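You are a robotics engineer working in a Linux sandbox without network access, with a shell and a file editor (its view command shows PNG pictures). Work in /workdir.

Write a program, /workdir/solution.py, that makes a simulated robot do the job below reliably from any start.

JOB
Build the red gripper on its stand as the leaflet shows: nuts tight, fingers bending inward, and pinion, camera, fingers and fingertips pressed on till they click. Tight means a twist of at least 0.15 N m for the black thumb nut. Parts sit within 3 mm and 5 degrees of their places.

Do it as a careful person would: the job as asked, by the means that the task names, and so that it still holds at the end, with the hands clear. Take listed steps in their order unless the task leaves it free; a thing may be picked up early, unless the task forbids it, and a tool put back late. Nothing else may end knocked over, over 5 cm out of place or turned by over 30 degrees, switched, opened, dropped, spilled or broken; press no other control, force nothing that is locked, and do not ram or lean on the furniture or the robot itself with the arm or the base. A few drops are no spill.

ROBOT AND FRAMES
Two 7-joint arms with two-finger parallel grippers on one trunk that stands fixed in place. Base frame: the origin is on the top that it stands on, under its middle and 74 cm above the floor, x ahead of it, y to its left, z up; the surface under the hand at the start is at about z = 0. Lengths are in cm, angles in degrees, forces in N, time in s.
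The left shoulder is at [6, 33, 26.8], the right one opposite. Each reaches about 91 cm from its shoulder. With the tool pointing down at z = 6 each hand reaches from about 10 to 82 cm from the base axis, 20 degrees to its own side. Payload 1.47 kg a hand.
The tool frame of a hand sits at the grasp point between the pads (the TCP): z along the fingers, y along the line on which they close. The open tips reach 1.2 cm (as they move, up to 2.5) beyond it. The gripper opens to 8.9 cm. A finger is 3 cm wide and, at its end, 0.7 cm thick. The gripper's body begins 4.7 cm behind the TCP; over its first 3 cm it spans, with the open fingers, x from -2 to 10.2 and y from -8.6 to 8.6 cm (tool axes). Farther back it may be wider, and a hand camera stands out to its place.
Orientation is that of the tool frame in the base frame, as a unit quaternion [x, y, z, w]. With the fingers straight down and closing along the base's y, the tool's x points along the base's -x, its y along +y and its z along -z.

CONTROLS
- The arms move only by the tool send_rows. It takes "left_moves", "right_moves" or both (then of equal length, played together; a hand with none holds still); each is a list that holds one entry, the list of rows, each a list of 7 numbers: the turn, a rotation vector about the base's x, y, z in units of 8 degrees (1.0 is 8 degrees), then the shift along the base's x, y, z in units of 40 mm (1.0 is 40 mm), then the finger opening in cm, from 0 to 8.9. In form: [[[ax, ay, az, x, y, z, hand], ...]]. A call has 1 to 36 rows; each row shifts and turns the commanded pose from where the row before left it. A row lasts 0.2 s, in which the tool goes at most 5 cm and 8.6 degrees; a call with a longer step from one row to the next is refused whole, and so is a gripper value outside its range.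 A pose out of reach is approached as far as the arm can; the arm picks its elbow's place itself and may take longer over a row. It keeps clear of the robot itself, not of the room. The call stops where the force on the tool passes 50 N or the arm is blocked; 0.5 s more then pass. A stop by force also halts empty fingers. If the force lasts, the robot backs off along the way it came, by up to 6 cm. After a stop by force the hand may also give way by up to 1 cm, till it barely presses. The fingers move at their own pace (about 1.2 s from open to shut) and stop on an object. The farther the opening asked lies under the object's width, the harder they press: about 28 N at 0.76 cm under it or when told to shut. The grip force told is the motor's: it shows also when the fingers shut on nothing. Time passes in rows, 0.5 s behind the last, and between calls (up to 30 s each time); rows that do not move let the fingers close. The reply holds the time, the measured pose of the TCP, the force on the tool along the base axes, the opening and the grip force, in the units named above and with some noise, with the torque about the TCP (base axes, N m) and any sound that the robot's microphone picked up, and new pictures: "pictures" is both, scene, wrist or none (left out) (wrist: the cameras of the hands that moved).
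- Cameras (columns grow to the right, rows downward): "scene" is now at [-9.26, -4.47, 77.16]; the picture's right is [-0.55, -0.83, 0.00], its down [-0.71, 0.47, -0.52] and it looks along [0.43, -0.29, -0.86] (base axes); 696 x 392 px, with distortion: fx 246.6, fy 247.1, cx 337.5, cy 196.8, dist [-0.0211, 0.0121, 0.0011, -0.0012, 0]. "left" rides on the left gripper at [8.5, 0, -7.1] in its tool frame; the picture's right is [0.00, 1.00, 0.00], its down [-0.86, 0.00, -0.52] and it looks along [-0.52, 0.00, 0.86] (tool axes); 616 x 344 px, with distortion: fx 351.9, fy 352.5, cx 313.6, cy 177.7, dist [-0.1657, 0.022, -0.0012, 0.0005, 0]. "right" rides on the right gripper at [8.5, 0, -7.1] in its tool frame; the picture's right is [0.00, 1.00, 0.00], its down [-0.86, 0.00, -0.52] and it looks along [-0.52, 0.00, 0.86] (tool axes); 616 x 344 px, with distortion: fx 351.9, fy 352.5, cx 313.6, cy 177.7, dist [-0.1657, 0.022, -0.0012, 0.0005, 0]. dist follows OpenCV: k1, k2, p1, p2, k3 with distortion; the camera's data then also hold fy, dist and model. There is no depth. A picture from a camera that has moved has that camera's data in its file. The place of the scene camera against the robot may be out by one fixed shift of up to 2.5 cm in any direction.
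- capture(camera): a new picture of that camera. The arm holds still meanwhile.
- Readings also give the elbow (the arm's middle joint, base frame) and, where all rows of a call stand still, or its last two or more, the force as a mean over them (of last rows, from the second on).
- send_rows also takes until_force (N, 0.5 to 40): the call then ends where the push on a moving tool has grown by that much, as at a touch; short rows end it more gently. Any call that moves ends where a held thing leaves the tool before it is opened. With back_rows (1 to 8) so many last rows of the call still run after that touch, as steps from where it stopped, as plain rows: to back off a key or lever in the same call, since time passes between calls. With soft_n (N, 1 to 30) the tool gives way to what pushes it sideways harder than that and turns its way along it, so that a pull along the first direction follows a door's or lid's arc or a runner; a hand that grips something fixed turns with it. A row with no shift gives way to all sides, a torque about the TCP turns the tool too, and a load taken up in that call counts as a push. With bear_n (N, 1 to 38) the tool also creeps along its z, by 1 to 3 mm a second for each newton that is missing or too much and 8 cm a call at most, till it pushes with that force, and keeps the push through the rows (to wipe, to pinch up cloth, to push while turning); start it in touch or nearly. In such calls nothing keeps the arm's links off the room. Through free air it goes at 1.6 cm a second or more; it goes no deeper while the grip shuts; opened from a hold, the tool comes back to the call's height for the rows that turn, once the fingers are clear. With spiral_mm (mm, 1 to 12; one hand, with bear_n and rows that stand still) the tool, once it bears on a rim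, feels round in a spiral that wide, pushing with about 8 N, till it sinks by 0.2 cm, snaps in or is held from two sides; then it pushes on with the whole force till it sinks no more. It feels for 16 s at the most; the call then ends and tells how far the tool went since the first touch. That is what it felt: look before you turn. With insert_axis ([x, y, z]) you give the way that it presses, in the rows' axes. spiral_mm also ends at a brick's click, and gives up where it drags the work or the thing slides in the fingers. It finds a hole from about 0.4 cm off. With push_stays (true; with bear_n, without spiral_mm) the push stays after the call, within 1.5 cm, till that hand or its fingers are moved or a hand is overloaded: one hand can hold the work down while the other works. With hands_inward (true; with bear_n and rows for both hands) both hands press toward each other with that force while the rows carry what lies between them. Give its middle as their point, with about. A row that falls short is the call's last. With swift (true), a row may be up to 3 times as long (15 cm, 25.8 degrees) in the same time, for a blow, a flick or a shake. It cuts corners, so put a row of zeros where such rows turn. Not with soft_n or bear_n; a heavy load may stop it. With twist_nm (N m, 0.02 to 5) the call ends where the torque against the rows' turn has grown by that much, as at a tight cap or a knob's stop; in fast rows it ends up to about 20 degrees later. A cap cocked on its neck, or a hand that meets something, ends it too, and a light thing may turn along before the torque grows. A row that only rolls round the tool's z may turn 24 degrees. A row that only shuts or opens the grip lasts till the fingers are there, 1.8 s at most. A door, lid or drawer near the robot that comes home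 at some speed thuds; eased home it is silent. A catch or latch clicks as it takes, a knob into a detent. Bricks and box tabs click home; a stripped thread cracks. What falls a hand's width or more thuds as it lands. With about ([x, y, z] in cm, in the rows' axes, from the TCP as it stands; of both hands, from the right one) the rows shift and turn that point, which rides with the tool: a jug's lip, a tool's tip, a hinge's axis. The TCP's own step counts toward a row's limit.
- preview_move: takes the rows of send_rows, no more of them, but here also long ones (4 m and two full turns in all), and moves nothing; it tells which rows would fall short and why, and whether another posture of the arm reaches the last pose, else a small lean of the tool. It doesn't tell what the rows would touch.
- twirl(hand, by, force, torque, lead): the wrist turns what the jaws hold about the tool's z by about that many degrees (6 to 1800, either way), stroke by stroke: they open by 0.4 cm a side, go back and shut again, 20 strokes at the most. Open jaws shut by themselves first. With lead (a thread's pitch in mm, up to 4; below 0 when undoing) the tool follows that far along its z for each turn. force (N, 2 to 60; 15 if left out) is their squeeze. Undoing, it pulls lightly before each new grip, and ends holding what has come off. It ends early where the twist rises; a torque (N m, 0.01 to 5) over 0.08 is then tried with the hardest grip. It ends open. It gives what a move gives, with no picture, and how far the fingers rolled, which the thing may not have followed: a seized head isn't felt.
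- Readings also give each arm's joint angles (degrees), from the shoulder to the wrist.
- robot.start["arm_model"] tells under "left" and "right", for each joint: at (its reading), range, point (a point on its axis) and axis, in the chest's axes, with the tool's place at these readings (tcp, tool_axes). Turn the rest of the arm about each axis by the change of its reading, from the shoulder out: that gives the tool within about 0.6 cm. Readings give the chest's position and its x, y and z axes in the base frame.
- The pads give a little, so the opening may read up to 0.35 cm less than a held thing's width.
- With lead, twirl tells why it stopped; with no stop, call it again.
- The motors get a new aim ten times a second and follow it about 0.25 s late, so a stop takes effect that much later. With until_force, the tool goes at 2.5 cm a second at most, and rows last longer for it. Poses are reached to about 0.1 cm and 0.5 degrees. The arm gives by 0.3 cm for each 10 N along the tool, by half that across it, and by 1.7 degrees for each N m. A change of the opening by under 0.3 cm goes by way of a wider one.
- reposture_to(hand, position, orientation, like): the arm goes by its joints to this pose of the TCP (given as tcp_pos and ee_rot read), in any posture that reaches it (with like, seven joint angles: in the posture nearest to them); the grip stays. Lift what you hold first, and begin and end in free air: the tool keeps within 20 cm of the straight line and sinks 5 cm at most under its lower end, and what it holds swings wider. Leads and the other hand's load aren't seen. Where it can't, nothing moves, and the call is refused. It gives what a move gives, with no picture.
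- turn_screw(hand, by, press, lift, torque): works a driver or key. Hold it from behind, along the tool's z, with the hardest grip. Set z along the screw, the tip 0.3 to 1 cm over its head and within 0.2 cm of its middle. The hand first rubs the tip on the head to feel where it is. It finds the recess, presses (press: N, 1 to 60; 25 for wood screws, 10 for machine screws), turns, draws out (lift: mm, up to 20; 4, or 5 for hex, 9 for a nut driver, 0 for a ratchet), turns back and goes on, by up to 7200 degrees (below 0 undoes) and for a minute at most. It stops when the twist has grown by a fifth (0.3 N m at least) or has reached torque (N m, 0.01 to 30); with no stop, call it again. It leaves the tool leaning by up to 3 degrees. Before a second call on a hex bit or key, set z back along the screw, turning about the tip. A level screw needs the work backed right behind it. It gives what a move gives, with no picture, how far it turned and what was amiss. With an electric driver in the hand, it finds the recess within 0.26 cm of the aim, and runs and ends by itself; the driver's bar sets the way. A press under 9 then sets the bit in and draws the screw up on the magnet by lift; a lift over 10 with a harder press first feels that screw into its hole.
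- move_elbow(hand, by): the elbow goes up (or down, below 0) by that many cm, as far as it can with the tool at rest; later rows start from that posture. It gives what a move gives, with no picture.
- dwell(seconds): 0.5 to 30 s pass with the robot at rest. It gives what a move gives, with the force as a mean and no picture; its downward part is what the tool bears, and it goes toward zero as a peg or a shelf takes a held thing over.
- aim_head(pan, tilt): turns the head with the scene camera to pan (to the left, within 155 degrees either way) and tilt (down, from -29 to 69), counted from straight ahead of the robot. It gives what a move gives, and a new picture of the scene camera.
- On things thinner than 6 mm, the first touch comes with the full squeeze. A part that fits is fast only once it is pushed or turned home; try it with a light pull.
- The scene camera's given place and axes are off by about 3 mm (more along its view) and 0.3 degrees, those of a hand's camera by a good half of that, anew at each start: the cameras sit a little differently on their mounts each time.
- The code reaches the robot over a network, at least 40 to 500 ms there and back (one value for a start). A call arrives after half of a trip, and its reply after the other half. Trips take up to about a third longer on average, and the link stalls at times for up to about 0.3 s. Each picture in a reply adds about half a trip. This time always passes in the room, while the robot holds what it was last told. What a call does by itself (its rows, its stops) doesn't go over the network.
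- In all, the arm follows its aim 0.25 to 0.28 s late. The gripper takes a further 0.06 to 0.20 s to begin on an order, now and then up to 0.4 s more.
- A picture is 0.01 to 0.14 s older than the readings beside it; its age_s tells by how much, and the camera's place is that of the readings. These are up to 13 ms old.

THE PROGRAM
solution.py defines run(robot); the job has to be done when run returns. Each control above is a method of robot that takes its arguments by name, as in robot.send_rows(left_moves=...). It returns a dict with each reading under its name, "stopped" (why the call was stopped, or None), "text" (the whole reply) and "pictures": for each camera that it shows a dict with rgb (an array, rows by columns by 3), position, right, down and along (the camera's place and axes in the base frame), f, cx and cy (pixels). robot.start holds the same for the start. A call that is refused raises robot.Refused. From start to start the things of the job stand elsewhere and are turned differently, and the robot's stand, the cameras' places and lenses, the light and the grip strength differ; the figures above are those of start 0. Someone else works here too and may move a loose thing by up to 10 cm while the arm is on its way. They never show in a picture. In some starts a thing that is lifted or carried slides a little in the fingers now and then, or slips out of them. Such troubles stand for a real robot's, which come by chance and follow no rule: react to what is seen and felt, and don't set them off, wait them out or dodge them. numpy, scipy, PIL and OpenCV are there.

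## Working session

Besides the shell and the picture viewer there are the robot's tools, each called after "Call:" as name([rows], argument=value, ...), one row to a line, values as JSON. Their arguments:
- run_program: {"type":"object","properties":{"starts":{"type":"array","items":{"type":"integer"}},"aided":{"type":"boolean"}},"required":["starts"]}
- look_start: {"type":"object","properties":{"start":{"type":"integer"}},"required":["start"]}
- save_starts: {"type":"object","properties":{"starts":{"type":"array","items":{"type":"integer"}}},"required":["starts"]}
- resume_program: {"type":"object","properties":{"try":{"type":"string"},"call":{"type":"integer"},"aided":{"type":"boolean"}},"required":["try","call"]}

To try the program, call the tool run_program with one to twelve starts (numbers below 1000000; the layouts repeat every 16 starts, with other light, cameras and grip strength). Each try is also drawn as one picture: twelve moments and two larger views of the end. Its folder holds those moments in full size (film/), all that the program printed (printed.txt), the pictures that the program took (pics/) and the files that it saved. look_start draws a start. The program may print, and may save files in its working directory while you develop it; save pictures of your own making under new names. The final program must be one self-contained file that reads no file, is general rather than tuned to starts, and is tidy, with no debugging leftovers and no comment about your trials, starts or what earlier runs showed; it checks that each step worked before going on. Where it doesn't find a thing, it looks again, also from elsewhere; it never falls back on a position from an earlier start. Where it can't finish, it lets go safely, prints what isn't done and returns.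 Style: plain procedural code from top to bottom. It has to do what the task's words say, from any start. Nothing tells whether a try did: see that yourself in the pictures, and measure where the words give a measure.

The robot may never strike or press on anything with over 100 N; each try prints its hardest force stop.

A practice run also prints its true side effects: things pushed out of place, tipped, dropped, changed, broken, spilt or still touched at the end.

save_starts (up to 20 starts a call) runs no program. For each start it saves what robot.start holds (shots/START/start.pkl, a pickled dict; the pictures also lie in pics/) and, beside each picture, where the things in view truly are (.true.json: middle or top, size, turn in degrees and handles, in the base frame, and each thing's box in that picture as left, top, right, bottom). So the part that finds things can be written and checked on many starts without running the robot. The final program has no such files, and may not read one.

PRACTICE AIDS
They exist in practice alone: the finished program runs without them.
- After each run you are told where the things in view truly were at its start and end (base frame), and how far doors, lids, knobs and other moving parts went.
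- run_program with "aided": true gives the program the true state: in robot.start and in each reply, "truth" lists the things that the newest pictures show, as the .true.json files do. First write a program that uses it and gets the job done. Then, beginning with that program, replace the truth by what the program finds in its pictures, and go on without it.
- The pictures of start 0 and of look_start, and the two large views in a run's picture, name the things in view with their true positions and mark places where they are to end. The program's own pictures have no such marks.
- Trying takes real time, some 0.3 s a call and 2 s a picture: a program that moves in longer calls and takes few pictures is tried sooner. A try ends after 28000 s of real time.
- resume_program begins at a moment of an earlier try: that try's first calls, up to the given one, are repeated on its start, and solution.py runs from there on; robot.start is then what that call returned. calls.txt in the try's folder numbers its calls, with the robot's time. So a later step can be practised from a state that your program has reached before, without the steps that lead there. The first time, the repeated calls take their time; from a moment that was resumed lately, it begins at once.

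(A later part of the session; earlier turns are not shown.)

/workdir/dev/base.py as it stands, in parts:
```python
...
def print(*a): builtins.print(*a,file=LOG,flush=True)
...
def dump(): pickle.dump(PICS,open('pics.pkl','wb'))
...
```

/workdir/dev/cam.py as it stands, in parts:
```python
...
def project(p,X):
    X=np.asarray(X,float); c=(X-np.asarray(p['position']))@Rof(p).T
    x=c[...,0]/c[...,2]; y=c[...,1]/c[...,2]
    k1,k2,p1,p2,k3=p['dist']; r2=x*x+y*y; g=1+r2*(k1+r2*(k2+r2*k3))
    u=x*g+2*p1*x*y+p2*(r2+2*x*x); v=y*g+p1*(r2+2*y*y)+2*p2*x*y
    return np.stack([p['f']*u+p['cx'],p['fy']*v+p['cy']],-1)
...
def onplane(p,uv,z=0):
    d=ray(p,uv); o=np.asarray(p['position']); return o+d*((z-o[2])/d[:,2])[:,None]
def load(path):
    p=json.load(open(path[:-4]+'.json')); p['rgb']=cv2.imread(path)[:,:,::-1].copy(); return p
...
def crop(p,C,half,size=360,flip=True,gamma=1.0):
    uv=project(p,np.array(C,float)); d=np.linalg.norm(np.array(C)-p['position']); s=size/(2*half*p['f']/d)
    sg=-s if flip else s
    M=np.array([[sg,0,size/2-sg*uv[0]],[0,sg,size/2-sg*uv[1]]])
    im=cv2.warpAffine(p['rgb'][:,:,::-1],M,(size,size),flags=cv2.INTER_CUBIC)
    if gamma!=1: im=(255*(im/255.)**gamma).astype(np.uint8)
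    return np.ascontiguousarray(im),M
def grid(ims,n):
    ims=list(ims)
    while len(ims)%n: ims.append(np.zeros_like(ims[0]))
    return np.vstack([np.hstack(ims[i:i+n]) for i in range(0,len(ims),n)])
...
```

View /workdir/v/a.png

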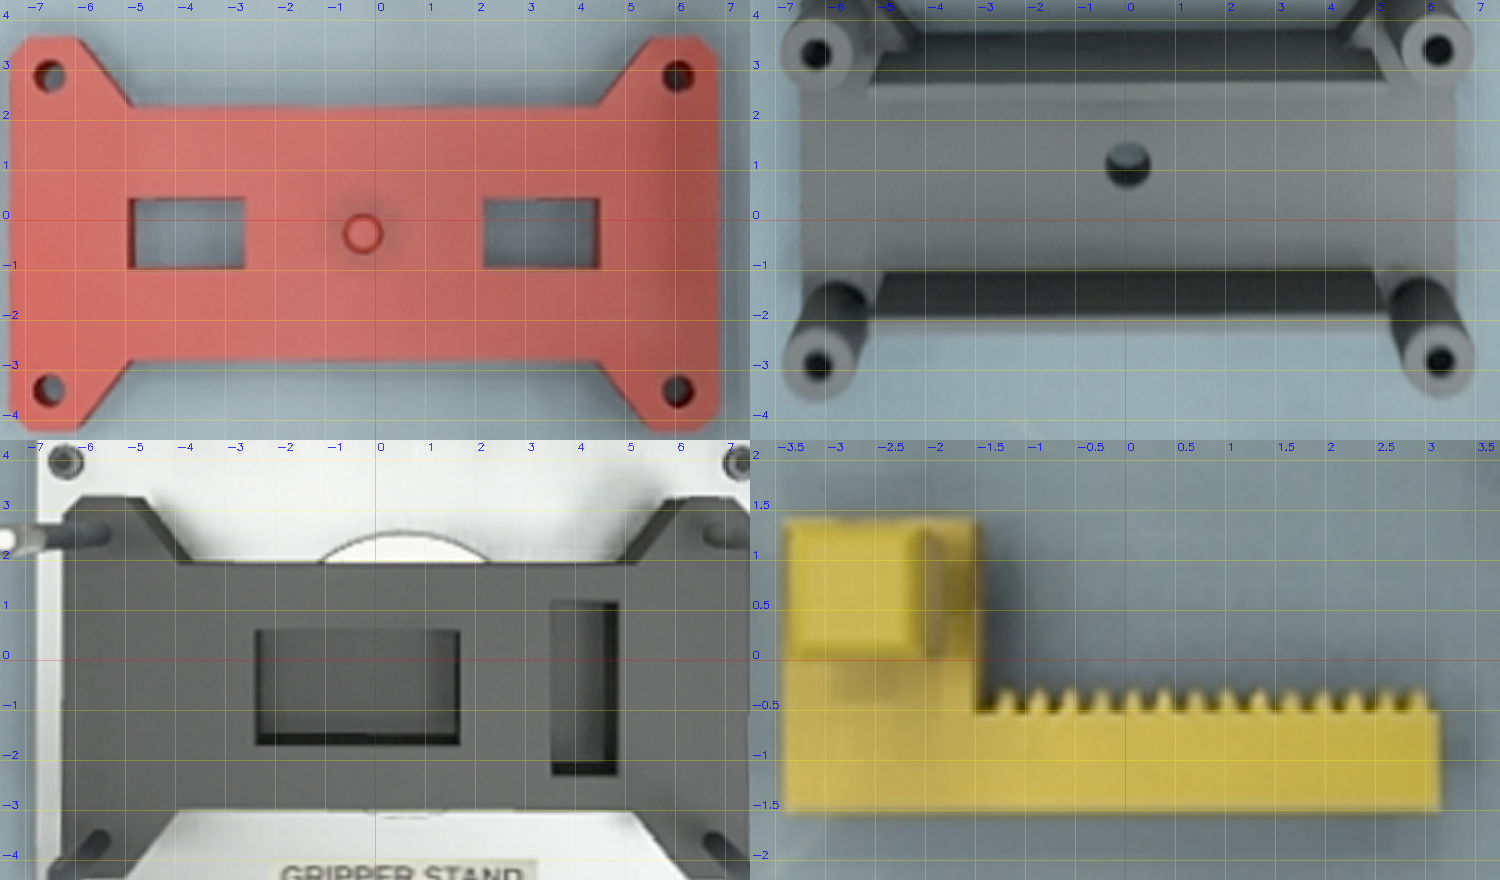

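```bash
mkdir -p /workdir/src; cd /workdir; cat > src/10_geom.py <<'E'
import cv2
import numpy as np
from scipy.spatial import ConvexHull
from scipy.spatial.transform import Rotation


# ---------------------------------------------------------------- frames (4 x 4 matrices; cm and degrees)

def frame(x=0.0, y=0.0, z=0.0, yaw=0.0):
    c, s = np.cos(np.radians(yaw)), np.sin(np.radians(yaw))
    return np.array([[c, -s, 0, x], [s, c, 0, y], [0, 0, 1, z], [0, 0, 0, 1.0]])


def nudge(shift=(0, 0, 0), turn=(0, 0, 0)):
    pose = np.eye(4)
    pose[:3, :3] = cv2.Rodrigues(np.radians(np.array(turn, float)))[0]
    pose[:3, 3] = shift
    return pose


def inverse(pose):
    back = np.eye(4)
    back[:3, :3] = pose[:3, :3].T
    back[:3, 3] = -pose[:3, 3] @ pose[:3, :3]
    return back


def carry(pose, points):
    return np.asarray(points, float) @ pose[:3, :3].T + pose[:3, 3]


def turn_between(start, end):
    return Rotation.from_matrix(end[:3, :3] @ start[:3, :3].T).as_rotvec(degrees=True)


def yaw_of(pose):
    return np.degrees(np.arctan2(pose[1, 0], pose[0, 0]))


def wrap(angle, period=360.0):
    return (angle + period / 2) % period - period / 2


def norm(vector):
    return np.linalg.norm(vector, axis=-1)


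# ---------------------------------------------------------------- shapes made of convex solids

def rectangle(x0, x1, y0, y1):
    return np.array([[x0, y0], [x1, y0], [x1, y1], [x0, y1]], float)


def circle(radius, x=0.0, y=0.0, corners=28):
    angle = np.arange(corners) * 2 * np.pi / corners
    return np.c_[x + radius * np.cos(angle), y + radius * np.sin(angle)]


def loop(outline, z):
    return np.c_[outline, np.full(len(outline), z)]


def prism(outline, z0, z1, top=None):
    return np.array([loop(outline, z0), loop(outline if top is None else top, z1)])


def box(x0, x1, y0, y1, z0, z1):
    return prism(rectangle(x0, x1, y0, y1), z0, z1)


def faces(solid):
    planes = ConvexHull(solid.reshape(-1, 3)).equations
    return planes[np.unique(planes.round(4) + 0.0, axis=0, return_index=True)[1]]


def depth_in(planes, points):
    """How far each point lies outside the nearest solid (below 0: inside)."""
    return np.min([(points @ p[:, :3].T + p[:, 3]).max(-1) for p in planes], axis=0)


def shape(solids, marks=(), spacing=0.15):
    """Solids, with sample points along their creases, along drawn marks and down their round sides."""
    planes = [faces(solid) for solid in solids]
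    lines = []
    for low, high in solids:
        for ring in (low, high):
            lines += [(a, b, 0, None) for a, b in zip(ring, np.roll(ring, -1, 0))]
        sides = np.cross(np.roll(low, -1, 0) - low, high - low)
        for k in range(len(low)):
            lines.append((low[k], high[k], 0, None) if len(low) < 12 else (low[k], high[k], 2, sides[[k - 1, k]]))
    for ring in marks:
        lines += [(a, b, 1, None) for a, b in zip(ring, np.roll(ring, -1, 0))]
    points, ways, sorts, flanks, lengths = [], [], [], [], []
    for a, b, sort, flank in lines:
        count = max(1, int(round(norm(b - a) / spacing)))
        for k in range(count):
            points.append(a + (b - a) * (k + 0.5) / count)
            ways.append((b - a) / norm(b - a))
            sorts.append(sort)
            flanks.append(np.zeros((2, 3)) if flank is None else flank)
            lengths.append(norm(b - a) / count / spacing)
    points, ways, sorts, flanks, lengths = map(np.array, (points, ways, sorts, flanks, lengths))
    across = np.cross(ways, [0.31, 0.43, 0.85])
    across /= norm(across)[:, None]
    angle = np.arange(16)[:, None, None] * np.pi / 8
    probes = points + 0.02 * (np.cos(angle) * across + np.sin(angle) * np.cross(ways, across))
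    buried = (depth_in(planes, probes) < 0).sum(0)
    keep = np.where(sorts == 0, (buried != 8) & (buried < 15), buried < 12)
    return dict(solids=solids, planes=planes, points=points[keep], ways=ways[keep], round=sorts[keep] == 2,
                flanks=flanks[keep], weights=np.minimum(lengths[keep], 1.0),
                corners=np.vstack([solid.reshape(-1, 3) for solid in solids]))


def hidden(planes, points, eye, margin=-0.012):
    """Which points a solid hides from the eye."""
    blocked = np.zeros(len(points), bool)
    for p in planes:
        near = points @ p[:, :3].T + p[:, 3] - margin
        far = p[:, :3] @ eye + p[:, 3] - margin
        share = near / np.where(np.abs(near - far) < 1e-9, 1e-9, near - far)
        enter = np.where(near > 0, np.where(far > 0, 2.0, share), 0.0).max(1)
        leave = np.where((near <= 0) & (far > 0), share, 1.0).min(1)
        blocked |= enter < leave
    return blocked


def seen_edges(model, eye):
    sight = eye - model["points"]
    facing = np.einsum("nkj,nj->nk", model["flanks"], sight) > 0
    index = np.flatnonzero(~model["round"] | (facing[:, 0] != facing[:, 1]))
    return index[~hidden(model["planes"], model["points"][index], eye)]


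E
cat > src/30_edges.py <<'E'
# ---------------------------------------------------------------- pictures and the fitting of shapes to their edges

def pixels(view, local):
    """Where points, given in the camera's own frame, fall in its picture."""
    depth = np.maximum(local[..., 2], 0.5)
    x, y = np.clip(local[..., 0] / depth, -1.7, 1.7), np.clip(local[..., 1] / depth, -1.7, 1.7)
    k1, k2, p1, p2, k3 = view["dist"]
    r2 = x * x + y * y
    gain = 1 + r2 * (k1 + r2 * (k2 + r2 * k3))
    u = x * gain + 2 * p1 * x * y + p2 * (r2 + 2 * x * x)
    v = y * gain + p1 * (r2 + 2 * y * y) + 2 * p2 * x * y
    return np.stack([u, v], -1) * view["focal"] + view["centre"]


def project(view, points):
    return pixels(view, carry(inverse(view["pose"]), points))


def on_level(view, spots, z):
    """The points at height z that these pixels show."""
    lens = np.array([[view["focal"][0], 0, view["centre"][0]], [0, view["focal"][1], view["centre"][1]], [0, 0, 1]])
    flat = cv2.undistortPointsIter(np.array(spots, float).reshape(-1, 1, 2), lens, view["dist"], None, None,
                                   (cv2.TERM_CRITERIA_COUNT, 12, 0))[:, 0]
    rays = np.c_[flat, np.ones(len(flat))] @ view["pose"][:3, :3].T
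    eye = view["pose"][:3, 3]
    return eye + rays * ((z - eye[2]) / np.minimum(rays[:, 2], -0.05))[:, None]


def sample(image, spots):
    spots = np.asarray(spots, np.float32)
    flat = spots.reshape(-1, spots.shape[-2], 2)
    values = cv2.remap(image, flat[..., 0], flat[..., 1], cv2.INTER_LINEAR, borderMode=cv2.BORDER_REPLICATE)
    return values.reshape(spots.shape[:-1] + image.shape[2:])


def in_picture(view, spots, border=3):
    height, width = view["rgb"].shape[:2]
    return (spots >= border).all(-1) & (spots <= [width - 1 - border, height - 1 - border]).all(-1)


def make_view(picture, correction):
    pose = np.eye(4)
    pose[:3, :3] = Rotation.from_matrix(np.array([picture["right"], picture["down"], picture["along"]]).T).as_matrix()
    pose[:3, 3] = picture["position"]
    rgb = np.array(picture["rgb"], np.uint8)
    tone = cv2.GaussianBlur(np.sqrt(rgb.astype(np.float32) + 10), (0, 0), 0.6)
    return dict(rgb=rgb, tone=tone, told=pose, pose=pose @ correction, dist=np.array(picture["dist"], float),
                focal=np.array([picture["f"], picture.get("fy", picture["f"])]),
                centre=np.array([picture["cx"], picture["cy"]]), blockers=[])


def edge_points(view, model, local, blockers=()):
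    """The model's edge samples that the camera can see when the model lies at local in the camera's frame."""
    index = seen_edges(model, inverse(local)[:3, 3])
    points = carry(local, model["points"][index])
    keep = in_picture(view, pixels(view, points)) & (points[:, 2] > 3)
    for planes, pose in list(view["blockers"]) + [(p, inverse(view["pose"]) @ w) for p, w in blockers]:
        back = inverse(pose)
        keep &= ~hidden(planes, carry(back, points), back[:3, 3], 0.06)
    return index[keep]


def match_edges(view, model, local, index, reach):
    """For each edge sample: its pixel, its normal, the offset to the picture's edge and that edge's clearness."""
    spots = pixels(view, carry(local, model["points"][index]))
    along = pixels(view, carry(local, model["points"][index] + 0.02 * model["ways"][index])) - spots
    along /= np.maximum(norm(along), 1e-6)[:, None]
    normal = np.c_[-along[:, 1], along[:, 0]]
    steps = np.arange(-2 * np.ceil(reach) - 2, 2 * np.ceil(reach) + 3) / 2
    line = spots[:, None] + steps[:, None] * normal[:, None]
    profile = sum(sample(view["tone"], line + side * along[:, None]) for side in (-1, 0, 1)) / 3
    slope = norm(profile[:, 2:] - profile[:, :-2])
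    before, middle, after = slope[:, :-2], slope[:, 1:-1], slope[:, 2:]
    offsets = steps[2:-2] + 0.25 * (before - after) / np.minimum(before - 2 * middle + after, -1e-6)
    clear = middle ** 2 / (middle ** 2 + 0.3 ** 2) * ((middle >= before) & (middle > after))
    best = (clear * middle ** 0.3 * np.exp(-0.5 * (steps[2:-2] / (0.6 * reach)) ** 2)).argmax(1)
    rows = np.arange(len(index))
    return spots, normal, np.clip(offsets[rows, best], -reach - 1, reach + 1), clear[rows, best]


def fit(scenes, place, guess, spread, reaches=(5, 3, 2, 1.5, 1.5)):
    """Adjusts the numbers in guess until the edges of the models lie on those in the pictures.

    scenes lists (view, model, blockers); place(numbers, k) gives the model's pose in the k-th camera's frame.
    Returns the numbers and the share of the model's edges that the pictures bear out."""
    numbers, spread = np.array(guess, float), np.array(spread, float)
    support, shown = 0.0, {}
    for stage, reach in enumerate(reaches):
        blocks, misses, weights, lengths = [], [], [], []
        for k, (view, model, blockers) in enumerate(scenes):
            local = place(numbers, k)
            if stage % 2 == 0:
                shown[k] = edge_points(view, model, local, blockers)
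            index = shown[k]
            if len(index) < 4:
                continue
            spots, normal, offset, clear = match_edges(view, model, local, index, reach)
            moved = [pixels(view, carry(place(numbers + 1e-3 * unit, k), model["points"][index]))
                     for unit in np.eye(len(numbers))]
            blocks.append(np.einsum("pnj,nj->np", np.array(moved) - spots, normal) * 1e3)
            misses.append(offset)
            weights.append(clear * model["weights"][index])
            lengths.append(model["weights"][index])
        if not blocks:
            return numbers, 0.0
        slopes, misses, weights = np.vstack(blocks), np.concatenate(misses), np.concatenate(weights)
        step = np.zeros(len(numbers))
        for scale in (reach, 0.5 * reach, 0.35 * reach):
            trust = weights / (1 + ((misses - slopes @ step) / scale) ** 2) ** 2
            step = np.linalg.solve(slopes.T @ (slopes * trust[:, None]) + np.diag(spread ** -2),
                                   slopes.T @ (misses * trust) + (guess - numbers) / spread ** 2)
        numbers += step
        support = (weights * np.exp(-0.5 * ((misses - slopes @ step) / 0.7) ** 2)).sum() / np.concatenate(lengths).sum()
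    return numbers, support


def fit_standing(views, model, pose, blockers=(), spread=(1, 1, 20), reaches=(5, 3, 2, 1.5, 1.5)):
    """Fits the place and yaw of a thing that stands level."""
    backs = [inverse(view["pose"]) for view in views]
    numbers, support = fit([(view, model, blockers) for view in views],
                           lambda n, k: backs[k] @ pose @ frame(n[0], n[1], 0, n[2]), np.zeros(3), spread, reaches)
    return pose @ frame(numbers[0], numbers[1], 0, numbers[2]), support


E
cat > dev/pm.py <<'E'
# parametric models for measuring
exec(open('/workdir/src/10_geom.py').read()); exec(open('/workdir/src/30_edges.py').read())
def dogbone(d,z0,z1):
    ear=np.array([[d['wx'],-d['wy']],[d['ex'],-d['ey']],[d['cx'],-d['ey']],[d['lx'],-d['cy']],[d['lx'],d['cy']],[d['cx'],d['ey']],[d['ex'],d['ey']],[d['wx'],d['wy']]])
    return [box(-d['wx']-.05,d['wx']+.05,-d['wy'],d['wy'],z0,z1),prism(ear,z0,z1),prism(-ear,z0,z1)]
DB=dict(wx=4.65,wy=2.5,ex=5.6,ey=3.9,cx=6.55,lx=7.0,cy=3.45)
Q=[(1,1),(1,-1),(-1,1),(-1,-1)]
def stand(d):
    s=[box(-d['px'],d['px'],-d['py'],d['py'],0,d['pz']),prism(circle(d['pr']),d['pz'],d['pzz']),prism(circle(1.8),d['pzz'],d['z0'])]+dogbone(d,d['z0'],d['z1'])
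    s+=[prism(circle(d['sr'],a*d['sx'],b*d['sy'],12),d['z1'],d['sz']) for a,b in Q]
    s+=[prism(circle(d['br'],a*d['bx'],b*d['by'],12),d['pz'],d['bz']) for a,b in Q]
    return s,[loop(rectangle(d['a0'],d['a1'],-d['ay'],d['ay']),d['z1']),loop(rectangle(d['b0'],d['b1'],-d['b2'],d['b2']),d['z1'])]
def cover(d):
    return dogbone(d,0,d['z1'])+[prism(circle(d['pr'],corners=16),d['z1'],d['pz'])],[loop(circle(d['hr'],a*d['sx'],b*d['sy'],12),d['z1']) for a,b in Q]+[loop(s*rectangle(d['a0'],d['a1'],-d['ay'],d['ay']),d['z1']) for s in(1,-1)]
def deck(d):
    return dogbone(d,0,d['z1'])+[prism(circle(d['br'],a*d['sx'],b*d['sy'],20),d['z1'],d['bz']) for a,b in Q]+[prism(s*rectangle(-d['rx'],d['rx'],d['ry'],d['wy']),d['z1'],d['rz']) for s in(1,-1)],[loop(circle(d['hr'],a*d['sx'],b*d['sy'],12),d['bz']) for a,b in Q]+[loop(circle(d['cr'],corners=16),d['z1'])]
def servo(d):
    r=rectangle(-d['x'],d['x'],-d['y'],d['y'])
    return [prism(r,0,d['z']),prism(circle(d['sr'],d['sx'],0,12),d['z'],d['sz'])],[loop(r,d['m0']),loop(r,d['m1'])]
def driver(d):
    r=rectangle(-d['x'],d['x'],-d['y'],d['y'])
    return [prism(r,0,d['z'])],[loop(r,d['m0']),loop(r,d['m1'])]
def slider(d):
    p=d['p'];c=p-d['c']
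    return [box(d['x0'],d['x1'],d['y0'],d['y1'],0,d['z']),box(d['x1']-.05,d['x2'],d['y0'],d['y2'],0,d['z']),box(-p,p,-p,p,d['z'],d['zc']),prism(rectangle(-p,p,-p,p),d['zc'],d['zt'],rectangle(-c,c,-c,c))],[]
def finger(d):
    b=d['b'];y=d['y']
    return [box(-b,b,-b,b,0,d['z1']),prism(rectangle(d['a0'],d['a1'],-y,y),d['z1'],d['z2'],rectangle(d['t0'],d['t1'],-d['y2'],d['y2'])),box(d['g0'],d['g1'],-d['gy'],d['gy'],d['z2'],d['z3'])],[]
def tip(d):
    return [box(-d['x'],d['x'],-d['y'],d['y'],0,d['z'])],[]
def nut(d):
    return [prism(circle(d['r0']),0,d['z0']),prism(circle(d['r']),d['z0'],d['z'])],[loop(circle(d['h'],corners=12),d['z'])]
def tube(d):
    return [prism(circle(d['r']),0,d['z'])],[loop(circle(d['h'],corners=12),d['z'])]
def cam(d):
    return [prism(circle(d['r']),0,d['z0']),prism(circle(d['r']),d['z0'],d['z'],circle(d['r1']))],[loop(circle(d['h'],corners=20),d['z']),loop(circle(d['h1'],corners=12),d['z'])]
PM=dict(stand=(stand,dict(DB,px=8.5,py=5.5,pz=.6,pr=3.1,pzz=1.2,z0=2.2,z1=3.6,sr=.25,sx=6.2,sy=3.1,sz=9.4,br=.4,bx=7.8,by=4.8,bz=.9,a0=-3.1,a1=1.1,ay=1.17,b0=2.95,b1=4.25,b2=1.77)),
 cover=(cover,dict(DB,z1=.6,pr=.35,pz=1.4,hr=.32,sx=6.2,sy=3.1,a0=2.35,a1=4.65,ay=.7)),
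 deck=(deck,dict(DB,z1=.5,br=.7,sx=6.2,sy=3.1,bz=1.6,rx=5.1,ry=2.15,rz=1.5,hr=.3,cr=.48)),
 servo=(servo,dict(x=2,y=1.1,z=3.3,sr=.27,sx=1,sz=5,m0=.4,m1=2.5)),driver=(driver,dict(x=.6,y=1.7,z=3.2,m0=.4,m1=2.3)),
 slider=(slider,dict(p=.6,c=.12,x0=-.95,x1=.95,y0=-2,y1=.9,z=.9,x2=5.55,y2=-.9,zc=2.95,zt=3.1)),
 finger=(finger,dict(b=1.1,y=1.0,y2=.9,z1=1.7,a0=-1.05,a1=1.05,z2=4.5,t0=.55,t1=1.7,g0=.75,g1=1.55,gy=.7,z3=5.8)),
 tip=(tip,dict(x=.75,y=1.05,z=2)),nut=(nut,dict(r0=.55,z0=.8,r=1,z=2,h=.33)),sleeve=(tube,dict(r=.7,z=2.2,h=.33)),pinion=(tube,dict(r=.93,z=.9,h=.3)),
 cam=(cam,dict(r=1.1,z0=1.4,z=1.65,r1=.9,h=.55,h1=.36)))
def verts(sm): return np.vstack([s.reshape(-1,3) for s in sm[0]]+list(sm[1]))
def bary(kind,d,m):
    # express every sample as a blend of two vertices
    sm=PM[kind][0](d); V=verts(sm); pairs=[];o=0
    for lo,hi in sm[0]:
        n=len(lo)
        pairs+=[(o+k,o+(k+1)%n) for k in range(n)]+[(o+n+k,o+n+(k+1)%n) for k in range(n)]+[(o+k,o+n+k) for k in range(n)]; o+=2*n
    for r in sm[1]:
        n=len(r); pairs+=[(o+k,o+(k+1)%n) for k in range(n)]; o+=n
    pairs=np.array(pairs); A=V[pairs[:,0]];D=V[pairs[:,1]]-A
    f=np.clip(np.einsum('npj,pj->np',m['points'][:,None]-A,D)/(D*D).sum(1),0,1)
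    e=norm(A+f[...,None]*D-m['points'][:,None]).argmin(1)
    return pairs[e],f[np.arange(len(e)),e]
def draw(view,m,pose,im=None,M=None,col=(0,255,0),blockers=()):
    loc=inverse(view['pose'])@pose; idx=edge_points(view,m,loc,blockers); uv=pixels(view,carry(loc,m['points'][idx]))
    if M is not None: uv=uv@M[:,:2].T+M[:,2]
    for u in uv: cv2.circle(im,(int(u[0]*16),int(u[1]*16)),14,col,-1,cv2.LINE_AA,4)
    return im
E
cat > dev/measure.py <<'E'
import sys,glob; sys.path.insert(0,'dev')
from cam import load,crop,grid,pickle
from pm import *
P=pickle.load(open('runs/006_start1/pics.pkl','rb'))
for f in sorted(glob.glob('runs/005_start1/pics/*right.png'))[14:]:
    p=load(f); p['hand']='right'; p['tag']='stand'; P.append(p)
V=[make_view(p,np.eye(4)) for p in P]
def fingers(w):
    tip=1.2+5.5*np.sqrt(1-((w/2-.9)/5.5)**2)-4.204
    return [faces(prism(s*rectangle(-1.7,1.7,w/2-.2,w/2+1.4),-4,tip+.15)) for s in(1,-1)]
CAM=np.eye(4); CAM[:3,:3]=np.array([[0,1,0],[-0.8565,0,-0.5161],[-0.5161,0,0.8565]]).T; CAM[:3,3]=[8.5,0,-7.1]
for v in V: v['blockers']=[(fingers(8.9),inverse(CAM))]
T=[('stand',29,11.95,-90),('cover',32.1,-3.8,179),('deck',38.4,31.5,-80),('servo',19.5,-12.6,179),('driver',20.9,35.7,-88),('tip',16.7,13.5,-179),('nut',28,-16,0),('nut',19.1,6,0),('pinion',39.1,16.6,0),('sleeve',30.7,26.1,0),('sleeve',19.4,39.7,0),('sleeve',12.1,18.1,0),('cam',28.1,36.7,0)]
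T=[(k,frame(x,y,0,a)) for k,x,y,a in T]+[('slider',frame(28.6,-22.1,0,70)@frame(-2.3,.55)),('slider',frame(24.4,29.9,0,94)@frame(-2.3,.55)),('finger',frame(38.7,-17.1,0,-127)@frame(-.3,0)),('finger',frame(11.9,6.8,0,-147)@frame(-.3,0))]
import cam as C
T[12]=('cam',frame(*C.onplane(P[24],C.project(P[24],[27,34.5,1])+np.array([150-60,150-253])*(6*352/18/300),1.65)[0][:2]))
D={k:dict(v[1]) for k,v in PM.items()}; corr={'left':np.eye(4),'right':np.eye(4)}; foc=np.zeros(3)
keys=[(k,n) for k in D for n in D[k]]; ki={k:i for i,k in enumerate(keys)}
N=len(keys)+3*len(T)+12+3
f0=V[0]['focal'].copy(); c0=V[0]['centre'].copy()
for it,reach in enumerate([8,8,6,5,4,3,3,2,2,2,1.5,1.5,1.5]):
    M={k:shape(*PM[k][0](D[k])) for k in D}; H=np.zeros((N,N)); g=np.zeros(N); sup={}
    for ti,(k,W) in enumerate(T):
        m=M[k]; pr,f=bary(k,D[k],m); V0=verts(PM[k][0](D[k]))
        dP=[]
        for n in D[k]:
            dV=(verts(PM[k][0]({**D[k],n:D[k][n]+1e-3}))-V0); dP.append(dV[pr[:,0]]*(1-f[:,None])+dV[pr[:,1]]*f[:,None])
        for p,v in zip(P,V):
            v['pose']=v['told']@corr[p['hand']]; v['focal']=f0+foc[0]; v['centre']=c0+foc[1:]; loc=inverse(v['pose'])@W
            if norm(loc[:3,3])>29 or not in_picture(v,pixels(v,loc[:3,3]),10) or loc[2,3]<5: continue
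            idx=edge_points(v,m,loc,[(M[k2]['planes'],W2) for j,(k2,W2) in enumerate(T) if j!=ti and norm(W2[:3,3]-W[:3,3])<16])
            if len(idx)<10: continue
            sp,nr,off,cl=match_edges(v,m,loc,idx,reach); X=m['points'][idx]; J=np.zeros((len(idx),N))
            dd=lambda L,Y:((pixels(v,carry(L,Y))-sp)*nr).sum(1)*1e3
            if it>=4:
                for n,d in zip(D[k],dP): J[:,ki[k,n]]=dd(loc,X+d[idx])
            for j,e in enumerate(np.eye(3)*1e-3): J[:,len(keys)+3*ti+j]=dd(loc@frame(e[0],e[1],0,e[2]),X)
            for j,e in enumerate(np.eye(6)*1e-3): J[:,N-15+j+6*(p['hand']=='left')]=dd(inverse(nudge(e[:3],e[3:]))@loc,X)
            if it>=7 and len(sys.argv)>1: J[:,N-3]=((sp-v['centre'])/v['focal']*nr).sum(1); J[:,N-2:]=nr
            w=cl*m['weights'][idx]/(1+(off/(.5*reach))**2)**2
            H+=J.T@(J*w[:,None]); g+=J.T@(w*off); sup.setdefault(ti,[]).append(float((cl*np.exp(-.5*(off/.7)**2)).mean()))
    s=np.linalg.solve(H+np.diag([200]*len(keys)+[1,1,.5]*len(T)+[5]*12+[.1]*3),g)
    for (k,n),i in ki.items(): D[k][n]+=s[i]
    T=[(k,W@frame(s[len(keys)+3*ti],s[len(keys)+3*ti+1],0,s[len(keys)+3*ti+2])) for ti,(k,W) in enumerate(T)]
    corr['right']=corr['right']@nudge(s[N-15:N-12],s[N-12:N-9]); corr['left']=corr['left']@nudge(s[N-9:N-6],s[N-6:N-3]); foc+=s[N-3:]
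for h in corr: print(h,corr[h][:3,3].round(3),turn_between(np.eye(4),corr[h]).round(3))
print(foc)
for k in D: print(k,' '.join(f'{n}={x:.2f}' for n,x in D[k].items()))
for ti,(k,W) in enumerate(T): print(k,W[:2,3].round(2),round(yaw_of(W),1),len(sup.get(ti,[])),np.mean(sup.get(ti,[0])).round(2))
pickle.dump((D,T,corr),open('dev/meas.pkl','wb'))
ims=[]
for i,ti,h in [(1,3,3.6),(3,3,3.6),(5,13,4),(7,13,4),(9,15,3.6),(10,15,3.6),(13,15,3.6),(18,6,1.8),(25,12,1.8),(29,4,2.8),(31,5,1.9),(33,8,1.5),(22,9,1.8),(23,2,6),(36,0,9)]:
    k,W=T[ti]; c=carry(W,(M[k]['corners'].min(0)+M[k]['corners'].max(0))/2); im,A=crop(P[i],c,h,310,gamma=.7); ims.append(draw(V[i],M[k],W,im,A))
cv2.imwrite('v/a.png',grid(ims,5))
E
time python3 dev/measure.py f
```

```text
left [-0.145  0.046  0.091] [-0.324 -0.169 -0.078]
right [0.039 0.16  0.099] [-0.411  0.099 -0.119]
[ 0.97240682 -0.72636877  1.36901602]
stand wx=4.60 wy=2.49 ex=5.71 ey=3.88 cx=6.59 lx=6.99 cy=3.48 px=8.43 py=5.46 pz=0.68 pr=3.13 pzz=1.33 z0=1.96 z1=3.72 sr=0.24 sx=6.20 sy=3.10 sz=9.48 br=0.39 bx=7.70 by=4.69 bz=1.00 a0=-3.08 a1=1.07 ay=1.17 b0=2.93 b1=4.26 b2=1.77
cover wx=4.60 wy=2.49 ex=5.70 ey=3.88 cx=6.61 lx=6.99 cy=3.49 z1=0.78 pr=0.39 pz=1.45 hr=0.31 sx=6.20 sy=3.10 a0=2.35 a1=4.65 ay=0.70
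deck wx=4.61 wy=2.49 ex=5.71 ey=3.89 cx=6.62 lx=7.01 cy=3.50 z1=0.59 br=0.73 sx=6.21 sy=3.11 bz=1.57 rx=5.19 ry=2.17 rz=1.56 hr=0.30 cr=0.49
servo x=1.97 y=1.08 z=3.35 sr=0.30 sx=1.00 sz=5.02 m0=0.66 m1=2.56
driver x=0.58 y=1.67 z=3.15 m0=0.47 m1=2.23
slider p=0.59 c=0.09 x0=-0.99 x1=0.91 y0=-2.09 y1=0.80 z=0.85 x2=5.49 y2=-0.96 zc=2.91 zt=3.06
finger b=1.08 y=1.08 y2=0.85 z1=1.77 a0=-1.09 a1=0.96 z2=4.37 t0=0.54 t1=1.67 g0=0.72 g1=1.50 gy=0.68 z3=5.68
tip x=0.74 y=1.03 z=1.97
nut r0=0.56 z0=0.81 r=1.00 z=1.95 h=0.33
sleeve r=0.69 z=2.18 h=0.33
pinion r=0.96 z=0.84 h=0.32
cam r=1.07 z0=1.32 z=1.53 r1=0.93 h=0.57 h1=0.38
stand [29.26 12.1 ] -90.0 18 0.65
cover [32.09 -3.7 ] 179.1 10 0.84
deck [38.48 31.65] -79.7 7 0.75
servo [ 19.46 -12.47] 178.9 11 0.66
driver [21.02 35.85] -88.0 8 0.52
tip [16.78 13.64] -178.6 6 0.62
nut [ 27.91 -15.87] 0.4 15 0.73
nut [19.04  6.15] 1.3 11 0.6
pinion [39.11 16.71] 1.1 9 0.62
sleeve [30.8  26.19] 0.2 7 0.63
sleeve [19.51 39.81] -1.1 7 0.58
sleeve [12.15 18.2 ] -1.4 4 0.56
cam [27.47 36.91] -2.4 9 0.58
slider [ 27.19 -23.91] 70.3 11 0.67
slider [23.99 27.76] 94.3 8 0.56
finger [ 38.88 -16.81] -127.1 10 0.65
finger [12.26  7.02] -146.9 4 0.46
real	0m22.433s
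user	0m34.711s
sys	0m1.605s
```

View /workdir/v/a.png

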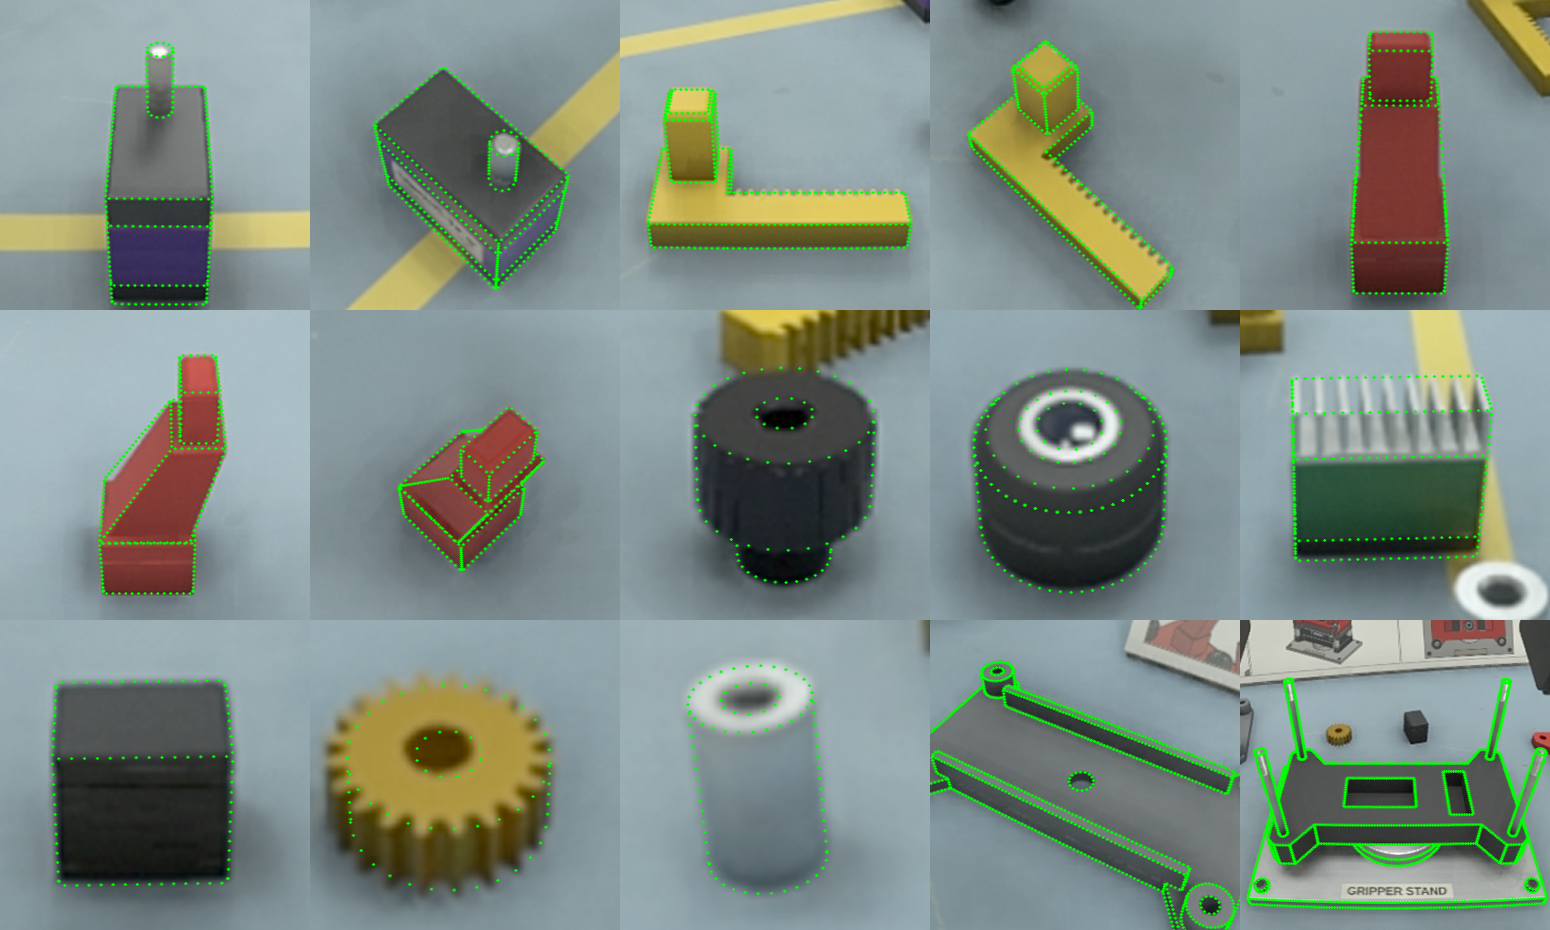

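```bash
cd /workdir
cat > dev/pv.py <<'E'
import sys,glob; sys.path.insert(0,'dev')
from cam import load,crop,grid,pickle
from pm import *
D,T,corr=pickle.load(open('dev/meas.pkl','rb'))
m=shape(*PM['stand'][0](D['stand'])); W=T[0][1]
for f in sorted(glob.glob('runs/005_start1/pics/*right.png'))[14:]:
    v=make_view(load(f),corr['right']); v['focal']+=.97; v['centre']+=[-.73,1.37]
    B=inverse(v['pose'])
    n,s=fit([(v,m,())],lambda n,k:B@W@nudge(n[:3],n[3:]),np.zeros(6),[1,1,1,5,5,5],(3,2,1.5,1.5))
    n2,s2=fit([(v,m,())],lambda n,k:B@W@frame(*n),np.zeros(4),[1,1,1,5],(3,2,1.5,1.5))
    print(f[-13:],n.round(3),round(s,2),n2.round(3),round(s2,2))
E
python3 dev/pv.py
```

```text
036_right.png [ 0.01  -0.033  0.004 -0.101  0.094 -0.024] 0.84 [ 0.011 -0.026  0.008  0.003] 0.83
038_right.png [-0.014 -0.005  0.026 -0.06   0.08  -0.053] 0.8 [-0.011 -0.001  0.023 -0.083] 0.8
041_right.png [-0.037 -0.074  0.057 -0.167  0.157  0.113] 0.82 [-0.029 -0.061  0.055  0.019] 0.81
043_right.png [ 0.008  0.017  0.013  0.052  0.079 -0.024] 0.86 [ 0.011  0.014  0.009 -0.017] 0.86
045_right.png [-0.023  0.01   0.014  0.042  0.217 -0.081] 0.82 [-0.008  0.005  0.027 -0.119] 0.81
048_right.png [ 0.055 -0.025  0.028 -0.104  0.104 -0.004] 0.76 [ 0.064 -0.02   0.028 -0.033] 0.76
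050_right.png [ 0.073  0.099 -0.023  0.15   0.017 -0.005] 0.85 [ 0.073  0.093 -0.022 -0.004] 0.85
052_right.png [-0.038 -0.019 -0.009 -0.191  0.313 -0.033] 0.83 [-0.013 -0.008  0.006 -0.06 ] 0.81
055_right.png [ 0.001 -0.013  0.005 -0.126  0.23   0.114] 0.79 [ 0.028 -0.004  0.016  0.102] 0.78
057_right.png [-0.036 -0.022  0.004 -0.086  0.155  0.078] 0.87 [-0.033 -0.017  0.009  0.095] 0.86
060_right.png [-0.01   0.012 -0.021  0.091  0.064  0.001] 0.86 [-0.006  0.008 -0.022 -0.026] 0.86
062_right.png [-0.036 -0.019  0.007 -0.072  0.285  0.045] 0.81 [-0.004 -0.005 -0.015 -0.024] 0.8
064_right.png [ 0.049  0.044  0.018 -0.126 -0.106 -0.043] 0.85 [ 0.046  0.051  0.018 -0.06 ] 0.85
067_right.png [ 0.029 -0.029 -0.024 -0.126 -0.115  0.002] 0.86 [ 0.02  -0.021 -0.012  0.009] 0.85
069_right.png [ 0.033  0.065 -0.034  0.005  0.066 -0.025] 0.83 [ 0.04   0.064 -0.036 -0.024] 0.83
```

```bash
cd /workdir
python3 - <<'E'
import sys; sys.path.insert(0,'dev')
from cam import *
ims=[]
for s in range(16):
    p=pickle.load(open(f'shots/{s}/start.pkl','rb'))['pictures']['scene']
    X,Y=np.meshgrid(np.arange(100,-50,-.5),np.arange(110,-110,-.5),indexing='ij')
    W=np.stack([X,Y,0*X],-1); uv=project(p,W).astype(np.float32)
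    uv[((W-p['position'])@p['along'])<10]=-9
    im=cv2.remap(p['rgb'][:,:,::-1].copy(),uv[...,0],uv[...,1],cv2.INTER_LINEAR)
    for x,y in((6,33),(6,-33),(0,0)): cv2.circle(im,(int((110-y)*2),int((100-x)*2)),12,(0,0,255),1)
    cv2.putText(im,str(s),(4,20),0,.7,(0,255,255),2); ims.append(im[:,20:420])
cv2.imwrite('v/a.png',grid(ims,4))
E
```

```text
(no output)
```

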